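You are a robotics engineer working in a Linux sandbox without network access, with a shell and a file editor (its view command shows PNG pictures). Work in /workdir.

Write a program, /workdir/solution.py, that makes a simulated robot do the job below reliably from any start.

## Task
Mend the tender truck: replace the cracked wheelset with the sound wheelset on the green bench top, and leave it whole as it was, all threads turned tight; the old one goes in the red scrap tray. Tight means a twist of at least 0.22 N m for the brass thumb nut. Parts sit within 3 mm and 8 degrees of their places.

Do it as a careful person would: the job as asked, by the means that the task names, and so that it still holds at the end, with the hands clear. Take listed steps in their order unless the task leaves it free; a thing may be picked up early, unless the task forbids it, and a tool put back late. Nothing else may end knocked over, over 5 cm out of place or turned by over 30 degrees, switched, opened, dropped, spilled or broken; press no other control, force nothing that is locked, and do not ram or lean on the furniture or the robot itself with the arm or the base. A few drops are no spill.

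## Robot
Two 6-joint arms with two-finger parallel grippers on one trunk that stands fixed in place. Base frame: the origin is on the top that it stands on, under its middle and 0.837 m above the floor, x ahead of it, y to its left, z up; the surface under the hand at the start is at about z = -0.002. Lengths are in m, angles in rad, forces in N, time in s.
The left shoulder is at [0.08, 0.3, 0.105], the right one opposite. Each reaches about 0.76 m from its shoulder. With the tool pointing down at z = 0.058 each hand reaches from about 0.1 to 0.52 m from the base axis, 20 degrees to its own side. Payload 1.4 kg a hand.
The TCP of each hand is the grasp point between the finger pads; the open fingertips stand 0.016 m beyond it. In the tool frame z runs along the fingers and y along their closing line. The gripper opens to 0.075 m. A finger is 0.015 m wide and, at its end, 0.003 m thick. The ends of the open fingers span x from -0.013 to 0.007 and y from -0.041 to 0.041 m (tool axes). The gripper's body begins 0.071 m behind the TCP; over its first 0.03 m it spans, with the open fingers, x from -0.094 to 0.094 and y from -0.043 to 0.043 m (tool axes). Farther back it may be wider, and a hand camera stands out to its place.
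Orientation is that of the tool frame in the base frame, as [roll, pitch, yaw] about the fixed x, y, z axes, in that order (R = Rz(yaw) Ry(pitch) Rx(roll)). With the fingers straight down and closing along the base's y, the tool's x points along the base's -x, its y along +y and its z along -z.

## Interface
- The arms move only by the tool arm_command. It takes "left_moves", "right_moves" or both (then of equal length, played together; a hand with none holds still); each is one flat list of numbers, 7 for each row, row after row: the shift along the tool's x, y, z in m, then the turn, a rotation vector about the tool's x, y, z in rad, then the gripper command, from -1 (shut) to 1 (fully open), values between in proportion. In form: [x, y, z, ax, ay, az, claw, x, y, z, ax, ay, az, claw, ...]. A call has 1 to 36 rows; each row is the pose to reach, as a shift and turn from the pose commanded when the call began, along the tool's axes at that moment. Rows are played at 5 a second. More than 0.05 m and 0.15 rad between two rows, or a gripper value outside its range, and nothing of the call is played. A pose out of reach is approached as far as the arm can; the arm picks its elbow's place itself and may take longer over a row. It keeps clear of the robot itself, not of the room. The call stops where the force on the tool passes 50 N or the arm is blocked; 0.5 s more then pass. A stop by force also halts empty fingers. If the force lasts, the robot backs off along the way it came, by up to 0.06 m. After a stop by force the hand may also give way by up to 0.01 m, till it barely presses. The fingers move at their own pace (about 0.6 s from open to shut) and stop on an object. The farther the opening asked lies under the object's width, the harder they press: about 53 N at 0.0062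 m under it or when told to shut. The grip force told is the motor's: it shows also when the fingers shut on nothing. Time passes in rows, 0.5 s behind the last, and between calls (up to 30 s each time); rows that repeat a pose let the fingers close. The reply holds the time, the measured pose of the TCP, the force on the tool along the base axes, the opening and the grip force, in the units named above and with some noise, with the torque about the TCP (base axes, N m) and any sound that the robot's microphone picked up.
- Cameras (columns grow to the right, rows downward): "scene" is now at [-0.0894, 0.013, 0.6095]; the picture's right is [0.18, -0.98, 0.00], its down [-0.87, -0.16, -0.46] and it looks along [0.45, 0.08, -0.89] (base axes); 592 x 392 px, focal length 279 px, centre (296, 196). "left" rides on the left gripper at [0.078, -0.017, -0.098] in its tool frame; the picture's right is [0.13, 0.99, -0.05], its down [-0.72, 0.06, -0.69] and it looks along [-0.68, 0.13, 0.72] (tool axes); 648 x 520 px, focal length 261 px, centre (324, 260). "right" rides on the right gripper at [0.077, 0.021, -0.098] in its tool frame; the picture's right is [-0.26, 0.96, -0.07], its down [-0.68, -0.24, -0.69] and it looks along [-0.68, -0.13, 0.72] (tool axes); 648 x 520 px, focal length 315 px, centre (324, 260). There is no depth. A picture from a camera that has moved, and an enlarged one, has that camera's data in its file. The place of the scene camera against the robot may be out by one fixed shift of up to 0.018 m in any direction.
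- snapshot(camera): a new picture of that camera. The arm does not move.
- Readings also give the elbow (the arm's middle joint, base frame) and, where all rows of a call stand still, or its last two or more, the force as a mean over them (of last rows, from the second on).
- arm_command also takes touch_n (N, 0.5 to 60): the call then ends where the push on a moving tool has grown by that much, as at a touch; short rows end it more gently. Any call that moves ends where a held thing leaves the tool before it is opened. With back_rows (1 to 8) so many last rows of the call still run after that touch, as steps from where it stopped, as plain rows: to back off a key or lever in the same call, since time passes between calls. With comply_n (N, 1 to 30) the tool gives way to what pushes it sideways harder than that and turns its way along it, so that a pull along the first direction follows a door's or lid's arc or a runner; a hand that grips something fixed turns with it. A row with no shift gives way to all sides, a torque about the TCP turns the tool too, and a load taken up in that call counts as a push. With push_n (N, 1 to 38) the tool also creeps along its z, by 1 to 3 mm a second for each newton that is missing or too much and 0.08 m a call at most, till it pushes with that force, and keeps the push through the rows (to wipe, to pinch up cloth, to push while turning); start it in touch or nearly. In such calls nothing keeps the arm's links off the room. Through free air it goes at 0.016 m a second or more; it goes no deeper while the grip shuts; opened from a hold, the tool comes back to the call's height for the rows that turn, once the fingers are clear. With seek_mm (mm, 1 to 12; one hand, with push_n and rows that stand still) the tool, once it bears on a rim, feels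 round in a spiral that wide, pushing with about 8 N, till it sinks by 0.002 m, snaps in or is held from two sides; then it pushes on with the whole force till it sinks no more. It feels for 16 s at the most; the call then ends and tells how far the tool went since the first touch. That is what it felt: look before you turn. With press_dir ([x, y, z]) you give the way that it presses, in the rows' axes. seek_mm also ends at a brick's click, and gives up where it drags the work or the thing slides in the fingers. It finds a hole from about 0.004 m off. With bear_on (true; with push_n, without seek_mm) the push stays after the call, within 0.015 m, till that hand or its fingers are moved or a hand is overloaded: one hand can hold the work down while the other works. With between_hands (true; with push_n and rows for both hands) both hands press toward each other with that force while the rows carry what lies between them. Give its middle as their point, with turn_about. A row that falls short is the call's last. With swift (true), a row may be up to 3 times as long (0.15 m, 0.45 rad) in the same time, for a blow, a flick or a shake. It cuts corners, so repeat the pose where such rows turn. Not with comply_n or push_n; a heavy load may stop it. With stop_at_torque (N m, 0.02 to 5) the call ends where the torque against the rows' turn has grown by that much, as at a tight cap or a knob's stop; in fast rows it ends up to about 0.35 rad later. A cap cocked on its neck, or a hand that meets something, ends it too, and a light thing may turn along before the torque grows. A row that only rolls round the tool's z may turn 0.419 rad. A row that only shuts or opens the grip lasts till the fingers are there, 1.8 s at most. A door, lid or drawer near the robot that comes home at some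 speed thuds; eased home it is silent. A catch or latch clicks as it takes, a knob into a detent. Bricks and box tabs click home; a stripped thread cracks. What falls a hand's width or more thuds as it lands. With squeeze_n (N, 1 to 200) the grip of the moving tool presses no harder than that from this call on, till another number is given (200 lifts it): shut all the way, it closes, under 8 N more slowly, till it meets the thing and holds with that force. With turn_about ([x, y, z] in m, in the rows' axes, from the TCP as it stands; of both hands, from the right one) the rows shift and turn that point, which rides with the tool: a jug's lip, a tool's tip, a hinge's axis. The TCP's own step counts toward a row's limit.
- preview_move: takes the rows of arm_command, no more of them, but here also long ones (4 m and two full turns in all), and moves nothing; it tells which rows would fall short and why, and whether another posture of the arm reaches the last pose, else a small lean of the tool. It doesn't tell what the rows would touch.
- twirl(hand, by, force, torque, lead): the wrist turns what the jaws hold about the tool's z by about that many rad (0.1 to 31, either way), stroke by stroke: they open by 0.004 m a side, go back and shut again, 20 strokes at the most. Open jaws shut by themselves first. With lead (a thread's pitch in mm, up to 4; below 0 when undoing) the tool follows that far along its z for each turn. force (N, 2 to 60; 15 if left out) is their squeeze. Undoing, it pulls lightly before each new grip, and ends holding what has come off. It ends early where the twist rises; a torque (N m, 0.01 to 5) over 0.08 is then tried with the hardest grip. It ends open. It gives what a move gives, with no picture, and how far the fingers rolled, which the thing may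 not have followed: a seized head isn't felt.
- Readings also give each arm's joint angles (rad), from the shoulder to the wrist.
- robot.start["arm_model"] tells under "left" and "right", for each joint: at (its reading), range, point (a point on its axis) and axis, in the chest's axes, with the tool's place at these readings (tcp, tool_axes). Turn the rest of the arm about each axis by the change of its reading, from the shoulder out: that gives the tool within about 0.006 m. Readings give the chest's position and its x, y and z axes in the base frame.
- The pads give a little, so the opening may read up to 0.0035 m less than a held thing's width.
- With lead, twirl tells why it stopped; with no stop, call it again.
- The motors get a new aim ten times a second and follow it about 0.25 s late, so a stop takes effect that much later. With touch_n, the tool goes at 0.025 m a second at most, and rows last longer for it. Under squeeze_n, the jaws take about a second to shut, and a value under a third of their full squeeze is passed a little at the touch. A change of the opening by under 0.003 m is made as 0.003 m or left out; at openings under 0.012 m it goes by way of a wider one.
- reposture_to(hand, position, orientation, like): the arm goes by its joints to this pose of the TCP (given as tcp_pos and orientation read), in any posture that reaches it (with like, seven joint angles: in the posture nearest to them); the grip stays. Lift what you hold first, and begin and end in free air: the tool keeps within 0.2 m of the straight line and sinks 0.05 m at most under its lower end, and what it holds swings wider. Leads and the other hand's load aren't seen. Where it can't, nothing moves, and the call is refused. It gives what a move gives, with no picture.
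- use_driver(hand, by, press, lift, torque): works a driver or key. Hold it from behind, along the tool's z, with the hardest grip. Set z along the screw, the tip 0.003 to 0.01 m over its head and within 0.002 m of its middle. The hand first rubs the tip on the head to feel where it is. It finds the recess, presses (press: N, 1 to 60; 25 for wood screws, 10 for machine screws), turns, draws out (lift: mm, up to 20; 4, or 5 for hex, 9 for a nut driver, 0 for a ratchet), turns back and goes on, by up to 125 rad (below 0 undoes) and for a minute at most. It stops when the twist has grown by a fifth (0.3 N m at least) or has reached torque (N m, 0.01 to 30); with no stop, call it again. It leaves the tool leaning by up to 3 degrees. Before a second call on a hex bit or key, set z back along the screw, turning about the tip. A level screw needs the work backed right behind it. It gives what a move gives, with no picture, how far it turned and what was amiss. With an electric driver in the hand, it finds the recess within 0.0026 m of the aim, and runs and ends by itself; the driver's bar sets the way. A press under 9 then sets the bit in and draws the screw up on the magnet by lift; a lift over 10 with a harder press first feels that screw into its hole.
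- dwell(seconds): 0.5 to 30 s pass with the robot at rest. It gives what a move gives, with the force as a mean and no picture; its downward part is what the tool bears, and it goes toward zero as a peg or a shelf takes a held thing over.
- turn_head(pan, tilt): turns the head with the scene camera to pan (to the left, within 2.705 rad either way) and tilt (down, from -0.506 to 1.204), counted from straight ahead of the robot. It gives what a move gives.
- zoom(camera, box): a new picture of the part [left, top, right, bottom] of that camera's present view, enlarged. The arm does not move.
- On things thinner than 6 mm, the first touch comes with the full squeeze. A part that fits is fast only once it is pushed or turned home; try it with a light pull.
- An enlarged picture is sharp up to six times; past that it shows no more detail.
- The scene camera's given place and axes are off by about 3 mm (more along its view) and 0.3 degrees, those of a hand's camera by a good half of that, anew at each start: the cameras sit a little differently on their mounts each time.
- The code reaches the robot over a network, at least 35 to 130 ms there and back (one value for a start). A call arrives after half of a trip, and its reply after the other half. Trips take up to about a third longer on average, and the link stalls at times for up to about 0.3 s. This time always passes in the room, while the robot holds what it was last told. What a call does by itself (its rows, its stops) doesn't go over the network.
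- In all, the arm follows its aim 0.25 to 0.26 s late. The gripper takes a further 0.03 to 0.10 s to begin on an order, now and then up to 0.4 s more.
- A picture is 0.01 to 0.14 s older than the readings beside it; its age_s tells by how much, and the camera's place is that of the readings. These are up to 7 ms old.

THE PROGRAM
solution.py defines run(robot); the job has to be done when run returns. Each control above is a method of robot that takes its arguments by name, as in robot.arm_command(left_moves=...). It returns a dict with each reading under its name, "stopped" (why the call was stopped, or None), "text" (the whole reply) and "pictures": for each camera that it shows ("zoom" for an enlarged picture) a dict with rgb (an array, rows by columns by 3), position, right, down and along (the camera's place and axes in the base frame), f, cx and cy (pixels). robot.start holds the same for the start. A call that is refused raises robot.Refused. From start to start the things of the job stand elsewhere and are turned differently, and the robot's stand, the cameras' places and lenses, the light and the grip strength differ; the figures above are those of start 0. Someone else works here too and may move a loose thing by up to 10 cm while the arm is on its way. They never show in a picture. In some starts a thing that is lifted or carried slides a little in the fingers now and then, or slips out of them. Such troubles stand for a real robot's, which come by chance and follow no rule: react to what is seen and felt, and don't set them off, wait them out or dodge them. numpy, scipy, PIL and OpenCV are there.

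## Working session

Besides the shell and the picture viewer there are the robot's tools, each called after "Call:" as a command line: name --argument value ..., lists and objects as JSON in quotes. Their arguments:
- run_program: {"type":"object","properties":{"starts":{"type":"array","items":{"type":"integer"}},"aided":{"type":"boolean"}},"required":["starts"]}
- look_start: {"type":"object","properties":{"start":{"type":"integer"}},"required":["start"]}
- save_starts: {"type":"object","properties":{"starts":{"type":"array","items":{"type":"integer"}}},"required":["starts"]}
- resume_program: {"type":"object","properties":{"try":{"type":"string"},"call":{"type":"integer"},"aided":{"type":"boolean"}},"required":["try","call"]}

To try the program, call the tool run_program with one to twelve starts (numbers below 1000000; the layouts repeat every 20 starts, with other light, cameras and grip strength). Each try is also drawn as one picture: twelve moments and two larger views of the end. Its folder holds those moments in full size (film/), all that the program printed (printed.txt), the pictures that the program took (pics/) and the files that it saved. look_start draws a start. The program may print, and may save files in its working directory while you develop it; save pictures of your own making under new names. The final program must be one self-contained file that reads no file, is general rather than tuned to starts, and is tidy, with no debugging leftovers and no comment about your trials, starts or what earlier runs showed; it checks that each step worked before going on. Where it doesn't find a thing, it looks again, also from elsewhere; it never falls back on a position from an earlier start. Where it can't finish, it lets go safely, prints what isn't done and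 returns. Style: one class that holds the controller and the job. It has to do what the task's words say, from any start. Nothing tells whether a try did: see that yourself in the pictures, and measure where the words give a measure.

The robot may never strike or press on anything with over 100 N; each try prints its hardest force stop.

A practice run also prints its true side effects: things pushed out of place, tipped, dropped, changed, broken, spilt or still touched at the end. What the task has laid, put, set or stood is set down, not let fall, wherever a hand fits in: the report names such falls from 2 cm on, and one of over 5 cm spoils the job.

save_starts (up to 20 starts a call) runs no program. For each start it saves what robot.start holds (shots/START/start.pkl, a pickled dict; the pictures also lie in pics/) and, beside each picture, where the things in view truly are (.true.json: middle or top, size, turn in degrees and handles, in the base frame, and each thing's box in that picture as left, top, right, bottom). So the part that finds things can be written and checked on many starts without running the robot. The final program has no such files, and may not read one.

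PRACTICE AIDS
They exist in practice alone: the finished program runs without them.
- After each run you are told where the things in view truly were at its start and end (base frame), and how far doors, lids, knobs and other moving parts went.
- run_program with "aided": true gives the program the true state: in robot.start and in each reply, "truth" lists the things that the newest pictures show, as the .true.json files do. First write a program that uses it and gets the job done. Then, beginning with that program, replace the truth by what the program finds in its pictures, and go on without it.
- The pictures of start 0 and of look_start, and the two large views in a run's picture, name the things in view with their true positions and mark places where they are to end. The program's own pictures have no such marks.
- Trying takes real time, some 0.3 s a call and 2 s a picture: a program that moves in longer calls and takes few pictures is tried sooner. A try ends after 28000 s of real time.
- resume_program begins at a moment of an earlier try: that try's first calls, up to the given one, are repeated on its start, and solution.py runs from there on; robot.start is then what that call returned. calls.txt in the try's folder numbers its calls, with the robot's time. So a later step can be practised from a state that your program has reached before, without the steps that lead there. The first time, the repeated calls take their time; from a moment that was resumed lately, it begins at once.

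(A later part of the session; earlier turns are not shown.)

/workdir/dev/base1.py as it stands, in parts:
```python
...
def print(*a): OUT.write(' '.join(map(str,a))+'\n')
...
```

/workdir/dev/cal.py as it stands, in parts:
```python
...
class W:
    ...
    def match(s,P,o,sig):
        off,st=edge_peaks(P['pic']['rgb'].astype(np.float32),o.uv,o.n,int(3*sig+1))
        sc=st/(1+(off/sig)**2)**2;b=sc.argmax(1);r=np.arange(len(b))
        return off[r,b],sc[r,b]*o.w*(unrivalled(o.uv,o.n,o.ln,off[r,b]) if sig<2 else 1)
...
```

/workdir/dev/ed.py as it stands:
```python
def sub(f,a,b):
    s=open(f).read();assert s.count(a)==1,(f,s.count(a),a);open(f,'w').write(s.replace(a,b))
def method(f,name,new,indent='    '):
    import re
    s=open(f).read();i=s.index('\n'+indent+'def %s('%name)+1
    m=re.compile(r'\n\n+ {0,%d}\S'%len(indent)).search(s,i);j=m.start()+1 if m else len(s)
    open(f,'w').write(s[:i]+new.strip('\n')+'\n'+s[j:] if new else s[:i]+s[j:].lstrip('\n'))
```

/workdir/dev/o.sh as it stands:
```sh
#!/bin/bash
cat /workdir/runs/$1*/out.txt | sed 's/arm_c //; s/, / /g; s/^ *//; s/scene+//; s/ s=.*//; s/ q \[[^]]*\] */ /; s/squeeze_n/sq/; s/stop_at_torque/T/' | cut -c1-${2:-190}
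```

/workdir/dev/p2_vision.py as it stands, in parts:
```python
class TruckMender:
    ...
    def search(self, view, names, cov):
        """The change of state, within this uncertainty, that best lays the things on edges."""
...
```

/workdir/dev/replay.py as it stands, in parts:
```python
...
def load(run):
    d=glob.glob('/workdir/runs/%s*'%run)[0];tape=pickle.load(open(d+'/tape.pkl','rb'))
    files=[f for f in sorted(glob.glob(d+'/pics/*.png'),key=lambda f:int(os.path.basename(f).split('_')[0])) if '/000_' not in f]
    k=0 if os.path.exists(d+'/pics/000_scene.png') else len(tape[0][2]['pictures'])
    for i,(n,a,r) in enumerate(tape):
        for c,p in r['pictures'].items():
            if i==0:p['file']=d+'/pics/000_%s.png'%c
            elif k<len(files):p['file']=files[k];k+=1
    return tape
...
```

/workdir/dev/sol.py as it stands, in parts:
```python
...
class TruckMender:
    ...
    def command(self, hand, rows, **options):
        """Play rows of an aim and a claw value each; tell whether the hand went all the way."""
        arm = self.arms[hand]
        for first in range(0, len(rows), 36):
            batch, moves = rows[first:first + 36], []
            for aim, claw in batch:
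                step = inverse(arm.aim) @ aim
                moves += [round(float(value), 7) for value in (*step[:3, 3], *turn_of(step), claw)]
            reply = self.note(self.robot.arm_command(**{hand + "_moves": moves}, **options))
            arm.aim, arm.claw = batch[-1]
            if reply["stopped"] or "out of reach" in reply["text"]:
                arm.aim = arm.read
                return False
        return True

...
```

Call:
run_program --starts '[0,2,3,4,5,6,7,8,9,10,11,13]' --aided true

```text
start 0: the program ran to its end; ended at 671 s after 453 calls; force stops 0; side effects: none; picture: runs/016_start0/film.png
truly, at the start (base frame, m): sound wheelset middle [0.315, 0.077, 0.052], turned -94.0 degrees; sound wheelset middle [0.167, -0.179, 0.029], turned -68.0 degrees; maple keeper plate middle [0.311, 0.019, 0.063], turned -94.0 degrees; brass thumb nut middle [0.311, 0.019, 0.075], turned -94.0 degrees; cracked wheelset middle [0.307, -0.039, 0.052], turned -94.0 degrees; red scrap tray top [0.318, 0.274, 0.002], turned -96.0 degrees; round smokebox front middle [0.36, -0.318, 0.024], turned -81.0 degrees; red scrap tray middle [0.318, 0.274, 0.012], turned -96.0 degrees; tender truck leaflet middle [0.534, 0.057, 0.16], turned -91.0 degrees; notched wheelset holder middle [0.167, -0.179, 0.016], turned -68.0 degrees; walnut tender truck middle [0.311, 0.019, 0.042], turned -94.0 degrees; brass bell middle [0.102, -0.492, 0.028], turned -85.0 degrees; tall oak dome middle [0.107, -0.549, 0.033], turned -85.0 degrees; banded locomotive boiler middle [0.327, -0.677, 0.061], turned -115.0 degrees; long dowel-hole holder middle [0.11, -0.575, 0.008], turned -85.0 degrees; locomotive boiler leaflet middle [0.57, -0.686, 0.16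], turned -94.0 degrees
truly, at the end (base frame, m): sound wheelset middle [0.315, 0.077, 0.052], turned -94.0 degrees; sound wheelset middle [0.308, -0.038, 0.052], turned -94.0 degrees; maple keeper plate middle [0.311, 0.019, 0.063], turned -94.0 degrees; brass thumb nut middle [0.311, 0.019, 0.075], turned -99.0 degrees; cracked wheelset middle [0.321, 0.274, 0.029], turned 55.0 degrees; red scrap tray top [0.318, 0.274, 0.002], turned -96.0 degrees; round smokebox front middle [0.36, -0.318, 0.024], turned -81.0 degrees; red scrap tray middle [0.318, 0.274, 0.012], turned -96.0 degrees; notched wheelset holder middle [0.167, -0.179, 0.016], turned -68.0 degrees; brass bell middle [0.102, -0.492, 0.028], turned -85.0 degrees; tall oak dome middle [0.107, -0.549, 0.033], turned -85.0 degrees; walnut tender truck middle [0.311, 0.019, 0.042], turned -94.0 degrees; long dowel-hole holder middle [0.11, -0.575, 0.008], turned -85.0 degrees; red headlamp middle [0.112, -0.607, 0.027], turned 6.0 degrees; tender truck leaflet middle [0.534, 0.057, 0.16], turned -91.0 degrees; banded locomotive boiler middle [0.327, -0.677, 0.061], turned -115.0 degrees
Looking again: the place for the cracked is not as it was.
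The truck is mended.

start 2: the program ran to its end; ended at 19 s after 30 calls; force stops 0; side effects: none; picture: runs/016_start2/film.png
truly, at the start (base frame, m): sound wheelset middle [0.332, 0.019, 0.051], turned -89.0 degrees; sound wheelset middle [0.362, -0.201, 0.028], turned -69.0 degrees; maple keeper plate middle [0.334, -0.037, 0.061], turned -89.0 degrees; brass thumb nut middle [0.334, -0.037, 0.073], turned -89.0 degrees; cracked wheelset middle [0.335, -0.093, 0.051], turned -89.0 degrees; red scrap tray top [0.327, 0.206, 0.003], turned -94.0 degrees; notched wheelset holder middle [0.362, -0.201, 0.016], turned -69.0 degrees; red scrap tray middle [0.327, 0.206, 0.012], turned -94.0 degrees; round smokebox front middle [0.459, -0.445, 0.025], turned -113.0 degrees; walnut tender truck middle [0.334, -0.037, 0.041], turned -89.0 degrees; brass bell middle [0.252, -0.549, 0.028], turned -125.0 degrees; tender truck leaflet middle [0.571, -0.025, 0.153], turned -78.0 degrees; tall oak dome middle [0.222, -0.593, 0.032], turned -125.0 degrees; long dowel-hole holder middle [0.208, -0.612, 0.008], turned -125.0 degrees; red headlamp middle [0.191, -0.636, 0.027], turned -35.0 degrees; locomotive boiler leaflet middle [0.614, -0.681, 0.153], turned -85.0 degrees
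truly, at the end (base frame, m): sound wheelset middle [0.332, 0.019, 0.051], turned -89.0 degrees; sound wheelset middle [0.362, -0.201, 0.028], turned -69.0 degrees; maple keeper plate middle [0.334, -0.037, 0.061], turned -89.0 degrees; brass thumb nut middle [0.334, -0.037, 0.073], turned -89.0 degrees; cracked wheelset middle [0.335, -0.093, 0.051], turned -89.0 degrees; red scrap tray top [0.327, 0.206, 0.003], turned -94.0 degrees; red scrap tray middle [0.327, 0.206, 0.012], turned -94.0 degrees; notched wheelset holder middle [0.362, -0.201, 0.016], turned -69.0 degrees; brass bell middle [0.252, -0.549, 0.028], turned -125.0 degrees; round smokebox front middle [0.459, -0.445, 0.025], turned -113.0 degrees; walnut tender truck middle [0.334, -0.037, 0.041], turned -89.0 degrees; long dowel-hole holder middle [0.208, -0.612, 0.008], turned -125.0 degrees; tender truck leaflet middle [0.571, -0.025, 0.153], turned -78.0 degrees
Stopped: the truck, the tray and the sound wheelset are not all to be seen. Not done: find the parts, undo the thumb nut, take the nut off, take the keeper plate off, put the cracked wheelset in the tray, fit the sound wheelset, put the keeper plate back, put the nut back, tighten the nut, centre the wheelsets, take the hands away.
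EXC .py", line 1289, in prepare
    raise RuntimeError("the truck, the tray and the sound wheelset are not all to be seen")
RuntimeError: the truck, the tray and the sound wheelset are not all to be seen

start 3: the program ran to its end; ended at 636 s after 426 calls; force stops 0; side effects: none; picture: runs/016_start3/film.png
truly, at the start (base frame, m): sound wheelset middle [0.311, 0.022, 0.044], turned -94.0 degrees; sound wheelset middle [0.243, -0.245, 0.021], turned 59.0 degrees; maple keeper plate middle [0.307, -0.033, 0.054], turned -94.0 degrees; brass thumb nut middle [0.307, -0.033, 0.066], turned -94.0 degrees; cracked wheelset middle [0.303, -0.089, 0.044], turned -94.0 degrees; red scrap tray top [0.331, 0.203, -0.004], turned -95.0 degrees; round smokebox front middle [0.332, -0.37, 0.014], turned -69.0 degrees; red scrap tray middle [0.331, 0.203, 0.005], turned -95.0 degrees; notched wheelset holder middle [0.243, -0.244, 0.009], turned -121.0 degrees; tender truck leaflet middle [0.569, -0.077, 0.112], turned -98.0 degrees; walnut tender truck middle [0.307, -0.033, 0.034], turned -94.0 degrees; brass bell middle [0.119, -0.488, 0.017], turned -86.0 degrees; banded locomotive boiler middle [0.332, -0.652, 0.044], turned -86.0 degrees; tall oak dome middle [0.123, -0.543, 0.021], turned -86.0 degrees; long dowel-hole holder middle [0.125, -0.568, 0.0], turned -86.0 degrees; red headlamp middle [0.127, -0.599, 0.016], turned 4.0 degrees
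truly, at the end (base frame, m): sound wheelset middle [0.312, 0.022, 0.044], turned -95.0 degrees; sound wheelset middle [0.303, -0.088, 0.044], turned 85.0 degrees; maple keeper plate middle [0.307, -0.033, 0.054], turned -95.0 degrees; brass thumb nut middle [0.307, -0.033, 0.066], turned 173.0 degrees; cracked wheelset middle [0.335, 0.201, 0.022], turned -65.0 degrees; red scrap tray top [0.331, 0.203, -0.004], turned -95.0 degrees; round smokebox front middle [0.332, -0.37, 0.014], turned -69.0 degrees; notched wheelset holder middle [0.243, -0.245, 0.009], turned -120.0 degrees; red scrap tray middle [0.331, 0.203, 0.005], turned -95.0 degrees; tall oak dome middle [0.123, -0.543, 0.021], turned -86.0 degrees; walnut tender truck middle [0.307, -0.033, 0.034], turned -95.0 degrees; long dowel-hole holder middle [0.125, -0.568, 0.0], turned -86.0 degrees; red headlamp middle [0.127, -0.599, 0.016], turned 4.0 degrees; banded locomotive boiler middle [0.332, -0.652, 0.044], turned -86.0 degrees; tender truck leaflet middle [0.569, -0.077, 0.112], turned -98.0 degrees
The truck is mended.

start 4: the program ran to its end; ended at 677 s after 466 calls; force stops 0; side effects: none; picture: runs/016_start4/film.png
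truly, at the start (base frame, m): sound wheelset middle [0.253, 0.028, 0.047], turned -89.0 degrees; sound wheelset middle [0.219, -0.216, 0.025], turned 72.0 degrees; maple keeper plate middle [0.254, -0.026, 0.056], turned -89.0 degrees; brass thumb nut middle [0.254, -0.026, 0.068], turned -89.0 degrees; cracked wheelset middle [0.255, -0.079, 0.047], turned -89.0 degrees; red scrap tray top [0.234, 0.202, 0.0], turned -79.0 degrees; round smokebox front middle [0.296, -0.343, 0.018], turned -64.0 degrees; notched wheelset holder middle [0.219, -0.216, 0.013], turned -108.0 degrees; red scrap tray middle [0.234, 0.202, 0.008], turned -79.0 degrees; tall oak dome middle [0.179, -0.467, 0.026], turned -70.0 degrees; long dowel-hole holder middle [0.187, -0.488, 0.005], turned -70.0 degrees; tender truck leaflet middle [0.464, -0.092, 0.12], turned -90.0 degrees; walnut tender truck middle [0.254, -0.026, 0.038], turned -89.0 degrees; banded locomotive boiler middle [0.331, -0.614, 0.049], turned -96.0 degrees; locomotive boiler leaflet middle [0.542, -0.632, 0.12], turned -89.0 degrees
truly, at the end (base frame, m): sound wheelset middle [0.254, 0.028, 0.047], turned -89.0 degrees; sound wheelset middle [0.255, -0.078, 0.047], turned 91.0 degrees; maple keeper plate middle [0.255, -0.025, 0.056], turned -88.0 degrees; brass thumb nut middle [0.255, -0.025, 0.068], turned 34.0 degrees; cracked wheelset middle [0.232, 0.198, 0.025], turned -79.0 degrees; red scrap tray top [0.234, 0.202, 0.0], turned -79.0 degrees; round smokebox front middle [0.296, -0.343, 0.018], turned -64.0 degrees; notched wheelset holder middle [0.219, -0.216, 0.013], turned -108.0 degrees; red scrap tray middle [0.234, 0.202, 0.008], turned -79.0 degrees; tall oak dome middle [0.179, -0.467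, 0.026], turned -70.0 degrees; long dowel-hole holder middle [0.187, -0.488, 0.005], turned -70.0 degrees; red headlamp middle [0.197, -0.516, 0.021], turned 20.0 degrees; tender truck leaflet middle [0.464, -0.092, 0.12], turned -90.0 degrees; banded locomotive boiler middle [0.331, -0.614, 0.049], turned -96.0 degrees; walnut tender truck middle [0.255, -0.025, 0.038], turned -89.0 degrees; locomotive boiler leaflet middle [0.542, -0.632, 0.12], turned -89.0 degrees
Looking again: the place for the keeper is not as it was.
Looking again: the place for the keeper is not as it was.
The truck is mended.

start 5: the program ran to its end; ended at 614 s after 432 calls; force stops 0; side effects: none; picture: runs/016_start5/film.png
truly, at the start (base frame, m): sound wheelset middle [0.257, 0.072, 0.052], turned -88.0 degrees; sound wheelset middle [0.175, -0.185, 0.03], turned -71.0 degrees; maple keeper plate middle [0.259, 0.016, 0.062], turned -88.0 degrees; brass thumb nut middle [0.259, 0.016, 0.075], turned -88.0 degrees; cracked wheelset middle [0.26, -0.04, 0.052], turned -88.0 degrees; red scrap tray top [0.268, 0.244, 0.003], turned -89.0 degrees; red scrap tray middle [0.268, 0.244, 0.011], turned -89.0 degrees; round smokebox front middle [0.283, -0.378, 0.022], turned -32.0 degrees; tender truck leaflet middle [0.506, 0.077, 0.128], turned -83.0 degrees; walnut tender truck middle [0.259, 0.016, 0.043], turned -88.0 degrees; notched wheelset holder middle [0.175, -0.186, 0.017], turned -71.0 degrees; brass bell middle [0.158, -0.466, 0.026], turned -103.0 degrees; locomotive boiler leaflet middle [0.566, -0.598, 0.128], turned -86.0 degrees; tall oak dome middle [0.146, -0.52, 0.03], turned -103.0 degrees; banded locomotive boiler middle [0.311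, -0.636, 0.054], turned -77.0 degrees; long dowel-hole holder middle [0.14, -0.544, 0.008], turned -103.0 degrees
truly, at the end (base frame, m): sound wheelset middle [0.257, 0.072, 0.052], turned -88.0 degrees; sound wheelset middle [0.26, -0.04, 0.052], turned -88.0 degrees; maple keeper plate middle [0.258, 0.016, 0.062], turned -88.0 degrees; brass thumb nut middle [0.259, 0.016, 0.075], turned -110.0 degrees; cracked wheelset middle [0.269, 0.252, 0.029], turned -90.0 degrees; red scrap tray top [0.268, 0.245, 0.003], turned -89.0 degrees; round smokebox front middle [0.283, -0.378, 0.022], turned -32.0 degrees; red scrap tray middle [0.268, 0.245, 0.011], turned -89.0 degrees; notched wheelset holder middle [0.175, -0.186, 0.017], turned -71.0 degrees; brass bell middle [0.158, -0.466, 0.026], turned -103.0 degrees; long dowel-hole holder middle [0.14, -0.544, 0.008], turned -103.0 degrees; walnut tender truck middle [0.259, 0.016, 0.043], turned -88.0 degrees; tender truck leaflet middle [0.506, 0.077, 0.128], turned -83.0 degrees; banded locomotive boiler middle [0.311, -0.636, 0.054], turned -77.0 degrees; locomotive boiler leaflet middle [0.566, -0.598, 0.128], turned -86.0 degrees
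The truck is mended.

start 6: the program ran to its end; ended at 29 s after 41 calls; force stops 0; side effects: none; picture: runs/016_start6/film.png
truly, at the start (base frame, m): sound wheelset middle [0.336, 0.025, 0.045], turned -85.0 degrees; sound wheelset middle [0.23, -0.105, 0.024], turned 71.0 degrees; maple keeper plate middle [0.341, -0.028, 0.055], turned -85.0 degrees; brass thumb nut middle [0.341, -0.028, 0.067], turned -85.0 degrees; cracked wheelset middle [0.346, -0.081, 0.045], turned -85.0 degrees; red scrap tray top [0.314, 0.196, -0.001], turned -86.0 degrees; round smokebox front middle [0.392, -0.37, 0.019], turned -38.0 degrees; red scrap tray middle [0.314, 0.196, 0.009], turned -86.0 degrees; brass bell middle [0.294, -0.48, 0.023], turned -99.0 degrees; notched wheelset holder middle [0.229, -0.105, 0.012], turned -109.0 degrees; walnut tender truck middle [0.341, -0.028, 0.036], turned -85.0 degrees; tender truck leaflet middle [0.588, -0.063, 0.122], turned -88.0 degrees; long dowel-hole holder middle [0.283, -0.551, 0.004], turned -99.0 degrees; red headlamp middle [0.278, -0.579, 0.022], turned -9.0 degrees; banded locomotive boiler middle [0.447, -0.621, 0.054], turned -81.0 degrees; locomotive boiler leaflet middle [0.678, -0.647, 0.122], turned -84.0 degrees
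truly, at the end (base frame, m): sound wheelset middle [0.336, 0.025, 0.045], turned -85.0 degrees; sound wheelset middle [0.23, -0.105, 0.024], turned 71.0 degrees; maple keeper plate middle [0.341, -0.028, 0.055], turned -85.0 degrees; brass thumb nut middle [0.341, -0.028, 0.067], turned -85.0 degrees; cracked wheelset middle [0.346, -0.081, 0.045], turned -85.0 degrees; red scrap tray top [0.314, 0.196, -0.001], turned -86.0 degrees; round smokebox front middle [0.392, -0.37, 0.019], turned -38.0 degrees; red scrap tray middle [0.314, 0.196, 0.009], turned -86.0 degrees; brass bell middle [0.294, -0.48, 0.023], turned -99.0 degrees; tall oak dome middle [0.286, -0.529, 0.027], turned -99.0 degrees; notched wheelset holder middle [0.229, -0.105, 0.012], turned -109.0 degrees; long dowel-hole holder middle [0.283, -0.551, 0.004], turned -99.0 degrees; red headlamp middle [0.278, -0.579, 0.022], turned -9.0 degrees; walnut tender truck middle [0.341, -0.028, 0.036], turned -85.0 degrees; banded locomotive boiler middle [0.447, -0.621, 0.054], turned -81.0 degrees; tender truck leaflet middle [0.588, -0.063, 0.122], turned -88.0 degrees
Stopped: the truck, the tray and the sound wheelset are not all to be seen. Not done: find the parts, undo the thumb nut, take the nut off, take the keeper plate off, put the cracked wheelset in the tray, fit the sound wheelset, put the keeper plate back, put the nut back, tighten the nut, centre the wheelsets, take the hands away.
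EXC .py", line 1289, in prepare
    raise RuntimeError("the truck, the tray and the sound wheelset are not all to be seen")
RuntimeError: the truck, the tray and the sound wheelset are not all to be seen

start 7: the program ran to its end; ended at 328 s after 214 calls; force stops 0; side effects: the hand isn't clear of tt nut; picture: runs/016_start7/film.png
truly, at the start (base frame, m): sound wheelset middle [0.251, 0.06, 0.043], turned -88.0 degrees; sound wheelset middle [0.174, -0.194, 0.022], turned 105.0 degrees; maple keeper plate middle [0.253, 0.007, 0.052], turned -88.0 degrees; brass thumb nut middle [0.253, 0.007, 0.064], turned -88.0 degrees; cracked wheelset middle [0.255, -0.045, 0.043], turned -88.0 degrees; red scrap tray top [0.23, 0.224, -0.002], turned -91.0 degrees; round smokebox front middle [0.373, -0.326, 0.017], turned -102.0 degrees; red scrap tray middle [0.23, 0.224, 0.007], turned -91.0 degrees; tender truck leaflet middle [0.472, -0.045, 0.116], turned -83.0 degrees; notched wheelset holder middle [0.174, -0.194, 0.01], turned -75.0 degrees; locomotive boiler leaflet middle [0.506, -0.594, 0.116], turned -77.0 degrees; red headlamp middle [0.17, -0.505, 0.019], turned 56.0 degrees; tall oak dome middle [0.13, -0.474, 0.025], turned -38.0 degrees; long dowel-hole holder middle [0.147, -0.488, 0.002], turned -38.0 degrees; walnut tender truck middle [0.253, 0.007, 0.034], turned -88.0 degrees; banded locomotive boiler middle [0.305, -0.621, 0.049], turned -93.0 degrees
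truly, at the end (base frame, m): sound wheelset middle [0.248, 0.059, 0.043], turned -88.0 degrees; sound wheelset middle [0.174, -0.194, 0.022], turned 105.0 degrees; maple keeper plate middle [0.252, 0.007, 0.052], turned -88.0 degrees; brass thumb nut middle [0.252, 0.007, 0.069], turned 151.0 degrees; cracked wheelset middle [0.254, -0.045, 0.043], turned -88.0 degrees; red scrap tray top [0.23, 0.224, -0.002], turned -91.0 degrees; walnut tender truck middle [0.252, 0.007, 0.034], turned -88.0 degrees; round smokebox front middle [0.373, -0.326, 0.017], turned -102.0 degrees; tender truck leaflet middle [0.472, -0.045, 0.116], turned -83.0 degrees; notched wheelset holder middle [0.174, -0.194, 0.01], turned -75.0 degrees; red scrap tray middle [0.23, 0.224, 0.007], turned -91.0 degrees; long dowel-hole holder middle [0.147, -0.488, 0.002], turned -38.0 degrees; banded locomotive boiler middle [0.305, -0.621, 0.049], turned -93.0 degrees; locomotive boiler leaflet middle [0.506, -0.594, 0.116], turned -77.0 degrees
Stopped: the nut does not come undone. Not done: undo the thumb nut, take the nut off, take the keeper plate off, put the cracked wheelset in the tray, fit the sound wheelset, put the keeper plate back, put the nut back, tighten the nut, centre the wheelsets, take the hands away.
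EXC o_nut();s.save()
                     ~~~~~~~~~~~~~~~~^^
  File "solution.py", line 1264, in undo_nut
    raise RuntimeError("the nut does not come undone")
RuntimeError: the nut does not come undone

start 8: the program ran to its end; ended at 254 s after 173 calls; force stops 0; side effects: tt keeper was dropped, not set down; picture: runs/016_start8/film.png
truly, at the start (base frame, m): sound wheelset middle [0.29, 0.134, 0.049], turned -84.0 degrees; sound wheelset middle [0.163, -0.105, 0.027], turned 85.0 degrees; maple keeper plate middle [0.295, 0.081, 0.058], turned -84.0 degrees; brass thumb nut middle [0.295, 0.081, 0.07], turned -84.0 degrees; cracked wheelset middle [0.301, 0.028, 0.049], turned -84.0 degrees; red scrap tray top [0.279, 0.277, 0.002], turned -87.0 degrees; round smokebox front middle [0.439, -0.269, 0.019], turned -134.0 degrees; brass bell middle [0.326, -0.338, 0.022], turned -110.0 degrees; tender truck leaflet middle [0.489, 0.224, 0.11], turned -79.0 degrees; tall oak dome middle [0.309, -0.385, 0.026], turned -110.0 degrees; long dowel-hole holder middle [0.301, -0.405, 0.006], turned -110.0 degrees; red scrap tray middle [0.279, 0.277, 0.01], turned -87.0 degrees; red headlamp middle [0.291, -0.432, 0.021], turned -20.0 degrees; banded locomotive boiler middle [0.406, -0.509, 0.048], turned -97.0 degrees; walnut tender truck middle [0.295, 0.081, 0.04], turned -84.0 degrees; locomotive boiler leaflet middle [0.626, -0.481, 0.11], turned -84.0 degrees
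truly, at the end (base frame, m): sound wheelset middle [0.288, 0.134, 0.049], turned -84.0 degrees; sound wheelset middle [0.163, -0.105, 0.027], turned 85.0 degrees; maple keeper plate middle [0.15, 0.105, 0.003], turned -109.0 degrees; brass thumb nut middle [0.173, 0.044, 0.006], turned 72.0 degrees; cracked wheelset middle [0.302, 0.028, 0.049], turned -83.0 degrees; brass bell middle [0.326, -0.338, 0.022], turned -110.0 degrees; tall oak dome middle [0.309, -0.385, 0.026], turned -110.0 degrees; walnut tender truck middle [0.296, 0.081, 0.04], turned -84.0 degrees; red headlamp middle [0.291, -0.432, 0.021], turned -20.0 degrees; long dowel-hole holder middle [0.301, -0.405, 0.006], turned -110.0 degrees; round smokebox front middle [0.439, -0.269, 0.019], turned -134.0 degrees; notched wheelset holder middle [0.163, -0.105, 0.015], turned -95.0 degrees; red scrap tray middle [0.279, 0.277, 0.01], turned -87.0 degrees; banded locomotive boiler middle [0.406, -0.509, 0.048], turned -97.0 degrees; short dowel-hole holder middle [0.29, -0.627, 0.006], turned -84.0 degrees; tender truck leaflet middle [0.489, 0.224, 0.11], turned -79.0 degrees
Stopped: the left hand was held up on its way. Not done: take the keeper plate off, put the cracked wheelset in the tray, fit the sound wheelset, put the keeper plate back, put the nut back, tighten the nut, centre the wheelsets, take the hands away.
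EXC ^^^^^^^^^^^^^^^^^^^^^^^^^^^^^^^^^^^^^^^^
  File "solution.py", line 941, in travel
    raise RuntimeError(f"the {hand} hand was held up on its way")
RuntimeError: the left hand was held up on its way

start 9: the program ran to its end; ended at 306 s after 205 calls; force stops 0; side effects: tt keeper was dropped, not set down; picture: runs/016_start9/film.png
truly, at the start (base frame, m): sound wheelset middle [0.302, 0.056, 0.05], turned -88.0 degrees; sound wheelset middle [0.228, -0.247, 0.027], turned -119.0 degrees; maple keeper plate middle [0.304, 0.0, 0.06], turned -88.0 degrees; brass thumb nut middle [0.304, 0.0, 0.072], turned -88.0 degrees; cracked wheelset middle [0.306, -0.055, 0.05], turned -88.0 degrees; red scrap tray top [0.291, 0.232, 0.002], turned -88.0 degrees; round smokebox front middle [0.351, -0.336, 0.023], turned -131.0 degrees; red scrap tray middle [0.291, 0.232, 0.012], turned -88.0 degrees; notched wheelset holder middle [0.228, -0.248, 0.015], turned -119.0 degrees; brass bell middle [0.215, -0.481, 0.028], turned -108.0 degrees; banded locomotive boiler middle [0.346, -0.598, 0.062], turned -98.0 degrees; tall oak dome middle [0.198, -0.533, 0.033], turned -108.0 degrees; walnut tender truck middle [0.304, 0.0, 0.04], turned -88.0 degrees; tender truck leaflet middle [0.537, 0.005, 0.139], turned -79.0 degrees; locomotive boiler leaflet middle [0.588, -0.589, 0.139], turned -89.0 degrees; long dowel-hole holder middle [0.19, -0.556, 0.007], turned -108.0 degrees
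truly, at the end (base frame, m): sound wheelset middle [0.302, 0.055, 0.05], turned -88.0 degrees; sound wheelset middle [0.228, -0.247, 0.027], turned -119.0 degrees; maple keeper plate middle [0.302, 0.226, 0.019], turned -10.0 degrees; brass thumb nut middle [0.18, -0.03, 0.005], turned 11.0 degrees; cracked wheelset middle [0.305, -0.056, 0.05], turned -87.0 degrees; red scrap tray top [0.291, 0.231, 0.002], turned -88.0 degrees; red scrap tray middle [0.291, 0.231, 0.012], turned -88.0 degrees; round smokebox front middle [0.351, -0.336, 0.023], turned -131.0 degrees; notched wheelset holder middle [0.228, -0.248, 0.015], turned -119.0 degrees; brass bell middle [0.215, -0.481, 0.028], turned -108.0 degrees; walnut tender truck middle [0.304, 0.0, 0.04], turned -88.0 degrees; tall oak dome middle [0.198, -0.533, 0.033], turned -108.0 degrees; tender truck leaflet middle [0.537, 0.005, 0.139], turned -79.0 degrees; long dowel-hole holder middle [0.19, -0.556, 0.007], turned -108.0 degrees; banded locomotive boiler middle [0.346, -0.598, 0.062], turned -98.0 degrees; locomotive boiler leaflet middle [0.588, -0.589, 0.139], turned -89.0 degrees
Looking again: the place for the keeper is not as it was.
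Stopped: the left hand was held up on its way. Not done: take the keeper plate off, put the cracked wheelset in the tray, fit the sound wheelset, put the keeper plate back, put the nut back, tighten the nut, centre the wheelsets, take the hands away.
EXC ^^^^^^^^^^^^^^^^^^^^^^^^^^^^^^^^^^^^^^^^
  File "solution.py", line 941, in travel
    raise RuntimeError(f"the {hand} hand was held up on its way")
RuntimeError: the left hand was held up on its way

start 10: the program ran to its end; ended at 318 s after 265 calls; force stops 0; side effects: the hand isn't clear of tt nut; tt nut was turned back after it was tightened; picture: runs/016_start10/film.png
truly, at the start (base frame, m): sound wheelset middle [0.345, 0.072, 0.055], turned -86.0 degrees; sound wheelset middle [0.352, -0.251, 0.031], turned -112.0 degrees; maple keeper plate middle [0.35, 0.014, 0.065], turned -86.0 degrees; brass thumb nut middle [0.35, 0.014, 0.078], turned -86.0 degrees; cracked wheelset middle [0.354, -0.044, 0.055], turned -86.0 degrees; red scrap tray top [0.315, 0.256, 0.004], turned -86.0 degrees; notched wheelset holder middle [0.351, -0.252, 0.018], turned -112.0 degrees; red scrap tray middle [0.315, 0.256, 0.013], turned -86.0 degrees; round smokebox front middle [0.398, -0.414, 0.024], turned -32.0 degrees; brass bell middle [0.268, -0.529, 0.028], turned -100.0 degrees; walnut tender truck middle [0.35, 0.014, 0.045], turned -86.0 degrees; tender truck leaflet middle [0.611, -0.057, 0.138], turned -88.0 degrees; tall oak dome middle [0.258, -0.585, 0.033], turned -100.0 degrees; long dowel-hole holder middle [0.254, -0.609, 0.009], turned -100.0 degrees; red headlamp middle [0.248, -0.641, 0.027], turned -10.0 degrees; banded locomotive boiler middle [0.452, -0.689,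 0.059], turned -92.0 degrees
truly, at the end (base frame, m): sound wheelset middle [0.346, 0.072, 0.055], turned -85.0 degrees; sound wheelset middle [0.352, -0.251, 0.031], turned -112.0 degrees; maple keeper plate middle [0.349, 0.014, 0.065], turned -85.0 degrees; brass thumb nut middle [0.349, 0.014, 0.082], turned 102.0 degrees; cracked wheelset middle [0.355, -0.044, 0.055], turned -85.0 degrees; red scrap tray top [0.315, 0.256, 0.004], turned -86.0 degrees; walnut tender truck middle [0.349, 0.014, 0.045], turned -86.0 degrees; notched wheelset holder middle [0.351, -0.252, 0.018], turned -112.0 degrees; round smokebox front middle [0.398, -0.414, 0.024], turned -32.0 degrees; red scrap tray middle [0.315, 0.256, 0.013], turned -86.0 degrees; brass bell middle [0.268, -0.529, 0.028], turned -100.0 degrees; tender truck leaflet middle [0.611, -0.057, 0.138], turned -88.0 degrees; tall oak dome middle [0.258, -0.585, 0.033], turned -100.0 degrees; long dowel-hole holder middle [0.254, -0.609, 0.009], turned -100.0 degrees; red headlamp middle [0.248, -0.641, 0.027], turned -10.0 degrees; banded locomotive boiler middle [0.452, -0.689, 0.059], turned -92.0 degrees
Stopped: the nut does not come undone. Not done: undo the thumb nut, take the nut off, take the keeper plate off, put the cracked wheelset in the tray, fit the sound wheelset, put the keeper plate back, put the nut back, tighten the nut, centre the wheelsets, take the hands away.
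EXC o_nut();s.save()
                     ~~~~~~~~~~~~~~~~^^
  File "solution.py", line 1264, in undo_nut
    raise RuntimeError("the nut does not come undone")
RuntimeError: the nut does not come undone

start 11: the program ran to its end; ended at 630 s after 444 calls; force stops 0; side effects: none; picture: runs/016_start11/film.png
truly, at the start (base frame, m): sound wheelset middle [0.27, 0.025, 0.045], turned -84.0 degrees; sound wheelset middle [0.298, -0.22, 0.023], turned -122.0 degrees; maple keeper plate middle [0.275, -0.028, 0.054], turned -84.0 degrees; brass thumb nut middle [0.275, -0.028, 0.066], turned -84.0 degrees; cracked wheelset middle [0.28, -0.081, 0.045], turned -84.0 degrees; red scrap tray top [0.256, 0.199, -0.002], turned -93.0 degrees; round smokebox front middle [0.365, -0.351, 0.018], turned -43.0 degrees; notched wheelset holder middle [0.297, -0.22, 0.011], turned -122.0 degrees; red scrap tray middle [0.256, 0.199, 0.006], turned -93.0 degrees; brass bell middle [0.206, -0.495, 0.022], turned -100.0 degrees; tender truck leaflet middle [0.511, -0.02, 0.123], turned -91.0 degrees; walnut tender truck middle [0.275, -0.028, 0.035], turned -84.0 degrees; tall oak dome middle [0.197, -0.548, 0.026], turned -100.0 degrees; banded locomotive boiler middle [0.362, -0.647, 0.052], turned -84.0 degrees; long dowel-hole holder middle [0.193, -0.572, 0.003], turned -100.0 degrees; locomotive boiler leaflet middle [0.575, -0.614, 0.123], turned -70.0 degrees
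truly, at the end (base frame, m): sound wheelset middle [0.271, 0.025, 0.045], turned -84.0 degrees; sound wheelset middle [0.279, -0.081, 0.045], turned -85.0 degrees; maple keeper plate middle [0.275, -0.028, 0.054], turned -85.0 degrees; brass thumb nut middle [0.275, -0.028, 0.066], turned 136.0 degrees; cracked wheelset middle [0.257, 0.196, 0.023], turned -93.0 degrees; red scrap tray top [0.256, 0.199, -0.002], turned -93.0 degrees; round smokebox front middle [0.365, -0.351, 0.018], turned -43.0 degrees; notched wheelset holder middle [0.297, -0.22, 0.011], turned -122.0 degrees; red scrap tray middle [0.256, 0.199, 0.006], turned -93.0 degrees; brass bell middle [0.206, -0.495, 0.022], turned -100.0 degrees; long dowel-hole holder middle [0.193, -0.572, 0.003], turned -100.0 degrees; walnut tender truck middle [0.275, -0.028, 0.035], turned -84.0 degrees; banded locomotive boiler middle [0.362, -0.647, 0.052], turned -84.0 degrees; tender truck leaflet middle [0.511, -0.02, 0.123], turned -91.0 degrees; locomotive boiler leaflet middle [0.575, -0.614, 0.123], turned -70.0 degrees
Looking again: the place for the keeper is not as it was.
Looking again: the place for the keeper is not as it was.
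The truck is mended.

start 13: the program ran to its end; ended at 33 s after 38 calls; force stops 0; side effects: none; picture: runs/016_start13/film.png
truly, at the start (base frame, m): sound wheelset middle [0.207, -0.032, 0.051], turned -93.0 degrees; sound wheelset middle [0.253, -0.319, 0.028], turned -63.0 degrees; maple keeper plate middle [0.204, -0.09, 0.062], turned -93.0 degrees; brass thumb nut middle [0.204, -0.09, 0.075], turned -93.0 degrees; cracked wheelset middle [0.2, -0.148, 0.051], turned -93.0 degrees; red scrap tray top [0.223, 0.16, 0.001], turned -81.0 degrees; notched wheelset holder middle [0.254, -0.319, 0.015], turned -63.0 degrees; round smokebox front middle [0.285, -0.446, 0.023], turned -85.0 degrees; tender truck leaflet middle [0.464, -0.151, 0.154], turned -96.0 degrees; red scrap tray middle [0.223, 0.16, 0.011], turned -81.0 degrees; walnut tender truck middle [0.204, -0.09, 0.041], turned -93.0 degrees; brass bell middle [0.038, -0.618, 0.028], turned -99.0 degrees
truly, at the end (base frame, m): sound wheelset middle [0.207, -0.032, 0.051], turned -93.0 degrees; sound wheelset middle [0.253, -0.319, 0.028], turned -63.0 degrees; maple keeper plate middle [0.204, -0.09, 0.062], turned -93.0 degrees; brass thumb nut middle [0.204, -0.09, 0.075], turned -93.0 degrees; cracked wheelset middle [0.2, -0.148, 0.051], turned -93.0 degrees; red scrap tray top [0.223, 0.16, 0.001], turned -81.0 degrees; notched wheelset holder middle [0.254, -0.319, 0.015], turned -63.0 degrees; round smokebox front middle [0.285, -0.446, 0.023], turned -85.0 degrees; red scrap tray middle [0.223, 0.16, 0.011], turned -81.0 degrees; tender truck leaflet middle [0.464, -0.151, 0.154], turned -96.0 degrees; walnut tender truck middle [0.204, -0.09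, 0.041], turned -93.0 degrees; brass bell middle [0.038, -0.618, 0.028], turned -99.0 degrees
Stopped: the truck, the tray and the sound wheelset are not all to be seen. Not done: find the parts, undo the thumb nut, take the nut off, take the keeper plate off, put the cracked wheelset in the tray, fit the sound wheelset, put the keeper plate back, put the nut back, tighten the nut, centre the wheelsets, take the hands away.
EXC .py", line 1289, in prepare
    raise RuntimeError("the truck, the tray and the sound wheelset are not all to be seen")
RuntimeError: the truck, the tray and the sound wheelset are not all to be seen
```

```bash
cd /workdir/dev
for s in 8 9; do echo "== $s"; ./o.sh 016_start$s 300 | grep -v "^File\|^Trace\|^\^\|^~" | sed -n '/STEP keeper/,$p' | sed 's/| true.*err/err/; s/hand err.*//' | grep -v "^keeper in truck" | tail -32 | head -24; done
```

```text
== 8
STEP keeper bench
155 232s l n21 aim[267.6 328.7 183.8]  at [269.7 327.4 184.2] F [1.1 -0.4 0.8] Tz 0.0 gap 39.4 0.1 
PLAN keeper bench left tips [0.0 0.0 2.0] head 0.0 tilt 0.0 goal [135.0 120.0 0.1] -113.8 0.1s
157 237s l n21 aim[295.5 91.8 115.7]  at [295.1 92.5 118.6] F [1.7 -0.9 0.8] Tz 0.03 gap 59.4 0.0 
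fit@159 left jig=0.89 truck=0.64 keeper=0.95 cracked=0.71 sound=0.76
keeper in left [3.2 1.8 63.9] [0.7 3.0 0.5] 
160 240s l n2 aim[297.8 92.4 92.4]  at [296.8 92.2 95.2] F [2.7 -2.1 1.2] Tz 0.02 gap 59.4 0.1 
fit@162 left jig=0.89 truck=0.65 keeper=0.95 cracked=0.73 sound=0.78
keeper in left [0.1 0.8 39.8] [-0.1 0.4 0.1] 
163 244s l n10 aim[297.8 92.4 73.4]  at [298.1 92.5 73.7] F [0.2 0.8 -0.8] Tz 0.0 gap 59.4 0.1 
fit@165 left jig=0.90 truck=0.64 keeper=0.96 cracked=0.69 sound=0.76
keeper in left [-0.1 0.2 18.5] [0.0 -0.0 -0.2] 
166 246s l n1 aim[297.8 92.4 73.4] {'sq': 200} at [298.2 92.5 73.6] F [0.0 0.6 -0.3] Tz 0.0 gap 44.5 50.7 
167 248s l n3 aim[297.8 92.4 81.4]  at [297.4 92.8 78.8] F [-1.0 1.5 -1.0] Tz -0.02 gap 44.5 50.8 
fit@169 left jig=0.89 truck=0.64 keeper=0.96 cracked=0.75 sound=0.77
keeper in left [-0.1 0.1 18.4] [0.1 0.0 -0.2] 
170 250s l n6 aim[297.8 92.4 98.0]  at [298.1 93.7 94.8] F [-1.4 0.2 -1.9] Tz 0.03 gap 44.5 50.8 
fit@172 left jig=0.89 truck=0.51 keeper=0.95 cracked=0.75 sound=0.77
keeper in left [-0.1 0.1 18.5] [0.3 0.0 -0.3] 
173 254s l n16 aim[137.2 132.2 37.3]  at [139.1 131.9 118.9] F [1.5 -2.1 1.5] Tz -0.04 gap 0.0 39.3 stopped in row 11 (left hand): the held thing left the tool; the commanded pose is now the measured one ['stopped in row 11 (left hand): the held thing left the tool; the commanded pose is now the mea
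spy.m=m;trial(m)
def trial(m): m.mend()
step(*arguments)
log('STEP',n,w);super().move(n,w);s.save()
== 9
187 280s l n10 aim[304.5 1.4 77.3]  at [304.4 2.7 76.8] F [-2.2 1.3 -1.4] Tz 0.0 gap 61.4 0.1 
fit@189 left jig=0.89 truck=0.68 keeper=0.95 cracked=0.70 sound=0.76
keeper in left [-0.8 0.9 18.5] [0.1 0.1 -0.0] 
190 283s l n1 aim[304.5 1.4 77.3] {'sq': 200} at [304.5 2.5 76.9] F [0.4 0.2 -0.4] Tz 0.0 gap 46.5 58.8 
191 284s l n3 aim[304.5 1.4 85.3]  at [304.5 2.1 82.9] F [0.9 -0.8 0.9] Tz -0.03 gap 46.5 59.0 
fit@193 left jig=0.89 truck=0.71 keeper=0.97 cracked=0.75 sound=0.76
keeper in left [-0.8 0.2 18.2] [0.2 0.1 -0.1] 
194 286s l n6 aim[304.5 1.4 103.0]  at [304.2 2.6 101.0] F [-2.5 2.9 -1.6] Tz -0.01 gap 46.5 59.0 
fit@196 left jig=0.89 truck=0.66 keeper=0.95 cracked=0.75 sound=0.76
keeper in left [-0.8 0.1 18.3] [0.2 0.1 -0.1] 
197 292s l n21 aim[89.7 -86.9 37.8]  at [89.7 -86.4 41.1] F [-0.3 -1.9 0.4] Tz -0.01 gap 46.5 58.5 
fit@199 left keeper=0.96
keeper in left [-0.8 0.1 18.2] [0.2 0.1 -0.0] 
colour green 0.62
TROUBLE LookupError: the place for the keeper is not as it was
SAVED 201
REGAINED left
202 301s l n36 aim[294.0 267.7 189.7]  at [295.0 266.3 188.6] F [3.3 -1.4 3.9] Tz 0.02 gap 46.5 58.7 
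203 303s l n6 aim[268.9 319.4 187.8]  at [270.3 319.4 186.8] F [0.6 -0.5 1.2] Tz -0.04 gap 46.5 58.9 
PLAN keeper bench left tips [-0.8 -0.1 2.2] head -0.0 tilt 0.2 goal [90.0 -90.0 -4.8] -118.0 0.0s
205 306s l n36 aim[91.4 -87.8 113.2]  at [306.2 187.0 178.7] F [-0.2 0.4 -1.1] Tz -0.01 gap 0.0 45.9 stopped in row 13 (left hand): the held thing left the tool; the commanded pose is now the measured one ['heard: thud' 'stopped in row 13 (left hand): the held thing left the tool; the commanded pose
spy.m=m;trial(m)
def trial(m): m.mend()
step(*arguments)
```

```bash
cd /workdir/dev && cat > sm.py <<'E'
# summary of a run: python3 sm.py 016 [start]
import sys,glob,re,numpy as np
for d in sorted(glob.glob('/workdir/runs/%s*'%sys.argv[1]),key=lambda d:int(d.split('start')[-1])):
    L=open(d+'/out.txt').read().split('\n');out=[d.split('_')[-1]];force=0;last=None;n=0;cur=None;lo={}
    for l in L:
        w=l.split()
        if w and w[0].isdigit():
            n=int(w[0]);m=re.search(r'gap ([\d.]+) ([\d.]+)',l)
            if m:
                force=float(m[2])
                if force<5:last=None
            for key,t in(('left the tool','LEFT'),('heard: (\w+)','HEARD'),('out of reach','REACH'),('would meet','MEET'),('blocked','BLOCK'),('force on','FORCE'),('REFUSED','REFUSED')):
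                if re.search(key,l):out.append('%s@%d'%(t,n))
        elif l.startswith('STEP'):out.append('|%s%s@%d'%(w[1][:3],'>'+w[2][:2] if len(w)>2 else '',n))
        elif l.startswith('TROUBLE'):out.append('TROUBLE@%d(%s)'%(n,' '.join(w[3:9])))
        elif l.startswith('REGAINED'):out.append('->'+w[1])
        elif re.match(r'\w+Error|Refused',l):out.append('FAIL@%d %s'%(n,l[:70]))
        elif l.startswith('real'):out.append(l)
        elif len(w)>3 and w[1]=='in' and w[2] in('left','right') and force>5:
            v=np.array([float(x) for x in re.findall(r'-?[\d.]+',l.split('hand')[0])])
            if last is not None and np.linalg.norm((v-last)[:3])>1.5:out.append('slide@%d%s'%(n,np.round(v-last,1).tolist()))
            last=v
    print(' '.join(out).replace(', ',','))
E
python3 sm.py 016; cd ../runs; for s in 2 6 13; do ../dev/o.sh 016_start$s | grep "^fit\|colour" | head -14 | tr '\n' ';' | sed 's/scene //g'; echo; done; grep -h "scale" 016*/out.txt | sed 's/.*err//'
```

```text
start0 |und@2 |nut>be@131 |kee>be@164 |cra>tr@196 TROUBLE@219(place for the cracked is not) ->left |spa>tr@238 |kee>tr@273 |nut>tr@308 |tig@343 real 738 s
start2 FAIL@2 RuntimeError: the truck,the tray and the sound wheelset are not all t real 32 s
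start3 |und@2 |nut>be@110 |kee>be@143 |cra>tr@175 |spa>tr@211 |kee>tr@243 |nut>tr@284 |tig@319 real 748 s
start4 |und@2 |nut>be@110 |kee>be@142 TROUBLE@166(place for the keeper is not) ->right TROUBLE@173(place for the keeper is not) ->right |cra>tr@191 |spa>tr@225 |kee>tr@263 |nut>tr@304 |tig@342 real 783 s
start5 |und@2 |nut>be@131 |kee>be@163 |cra>tr@195 |spa>tr@229 |kee>tr@264 |nut>tr@302 |tig@331 real 689 s
start6 FAIL@2 RuntimeError: the truck,the tray and the sound wheelset are not all t real 77 s
start7 |und@2 FAIL@212 RuntimeError: the nut does not come undone real 419 s
start8 |und@2 |nut>be@120 |kee>be@152 LEFT@173 FAIL@173 RuntimeError: the left hand was held up on its way real 330 s
start9 |und@2 |nut>be@143 |kee>be@176 TROUBLE@197(place for the keeper is not) ->left LEFT@205 HEARD@205 FAIL@205 RuntimeError: the left hand was held up on its way real 396 s
start10 |und@2 REACH@23 REACH@31 REACH@42 REACH@47 REACH@55 REACH@56 REACH@63 REACH@71 REACH@76 REACH@81 REACH@92 REACH@97 REACH@105 REACH@110 REACH@115 REACH@120 REACH@125 REACH@133 REACH@138 REACH@143 REACH@148 REACH@156 REACH@161 REACH@169 REACH@180 REACH@185 REACH@196 REACH@201 REACH@206 REACH@214 REACH@219 REACH@224 REACH@229 REACH@237 REACH@242 REACH@250 REACH@255 FAIL@263 RuntimeError: the nut does not come undone real 406 s
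start11 |und@2 |nut>be@119 |kee>be@152 TROUBLE@173(place for the keeper is not) ->right TROUBLE@180(place for the keeper is not) ->right |cra>tr@199 |spa>tr@233 |kee>tr@271 slide@292[0.0,0.0,2.0,0.1,-0.2,-0.2] |nut>tr@312 |tig@344 real 728 s
start13 FAIL@2 RuntimeError: the truck,the tray and the sound wheelset are not all t real 82 s
fit@3 left left=0.92;fit@4 right right=0.90;fit@8 plates=0.99 bench=0.92;fit@10 jig=0.91 truck=0.73 nut=0.71 keeper=0.95 cracked=0.79 sound=0.80;colour red 0.83;colour red 0.00;fit@16 plates=0.99 bench=0.99;fit@18 jig=0.93 truck=0.74 nut=0.78 keeper=0.96 cracked=0.79 sound=0.79;colour red 0.88;colour red 0.00;fit@21 spare=0.26;fit@21 spare=0.20;fit@21 spare=0.48;fit@25 plates=0.99 bench=0.98;
fit@3 left left=0.92;fit@4 right right=0.84;fit@8 plates=0.96 bench=0.99;fit@10 jig=0.90 truck=0.58 nut=0.75 keeper=0.94 cracked=0.80 sound=0.77;colour red 0.83;colour red 0.00;fit@13 spare=0.30;fit@13 spare=0.30;fit@13 spare=0.32;fit@14 spare=0.22;fit@14 spare=0.23;fit@14 spare=0.25;fit@15 spare=0.11;fit@15 spare=0.12;
fit@3 left left=0.95;fit@4 right right=0.94;fit@8 plates=0.99 bench=0.98;fit@10 jig=0.93 truck=0.70 nut=0.76 keeper=0.96 cracked=0.81 sound=0.81;colour red 0.77;colour red 0.00;fit@13 spare=0.40;fit@13 spare=0.40;fit@13 spare=0.41;fit@14 spare=0.26;fit@14 spare=0.23;fit@14 spare=0.24;fit@15 spare=0.26;fit@15 spare=0.21;
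 [-0.1, 0.1, 2.3] scale 1.0666 true 1.0682 bench 0.7 [-0.002]
 [-0.2, -0.5, 1.6] scale 1.0751 true 1.0795 bench 2.6 [0.0]
 [-2.1, 0.1, 5.0] scale 0.9825 true 0.9886 bench -0.2 [-0.006]
 [-3.5, -0.0, 6.9] scale 1.0157 true 1.0284 bench -0.7 [-0.008]
 [-0.5, 0.6, 2.4] scale 0.9854 true 0.9886 bench 0.1 [-0.004]
 [0.1, 0.4, 0.8] scale 1.0348 true 1.0341 bench 1.4 [0.0]
 [-2.1, 0.3, 4.4] scale 0.9582 true 0.9659 bench -0.8 [-0.006]
 [0.7, -0.2, 0.4] scale 0.9839 true 0.9886 bench 0.1 [-0.001]
 [1.9, 0.2, -2.7] scale 1.0320 true 1.0284 bench -4.9 [-0.002]/workdir/dev/sm.py:12: SyntaxWarning: invalid escape sequence '\w'
  for key,t in(('left the tool','LEFT'),('heard: (\w+)','HEARD'),('out of reach','REACH'),('would meet','MEET'),('blocked','BLOCK'),('force on','FORCE'),('REFUSED','REFUSED')):
```

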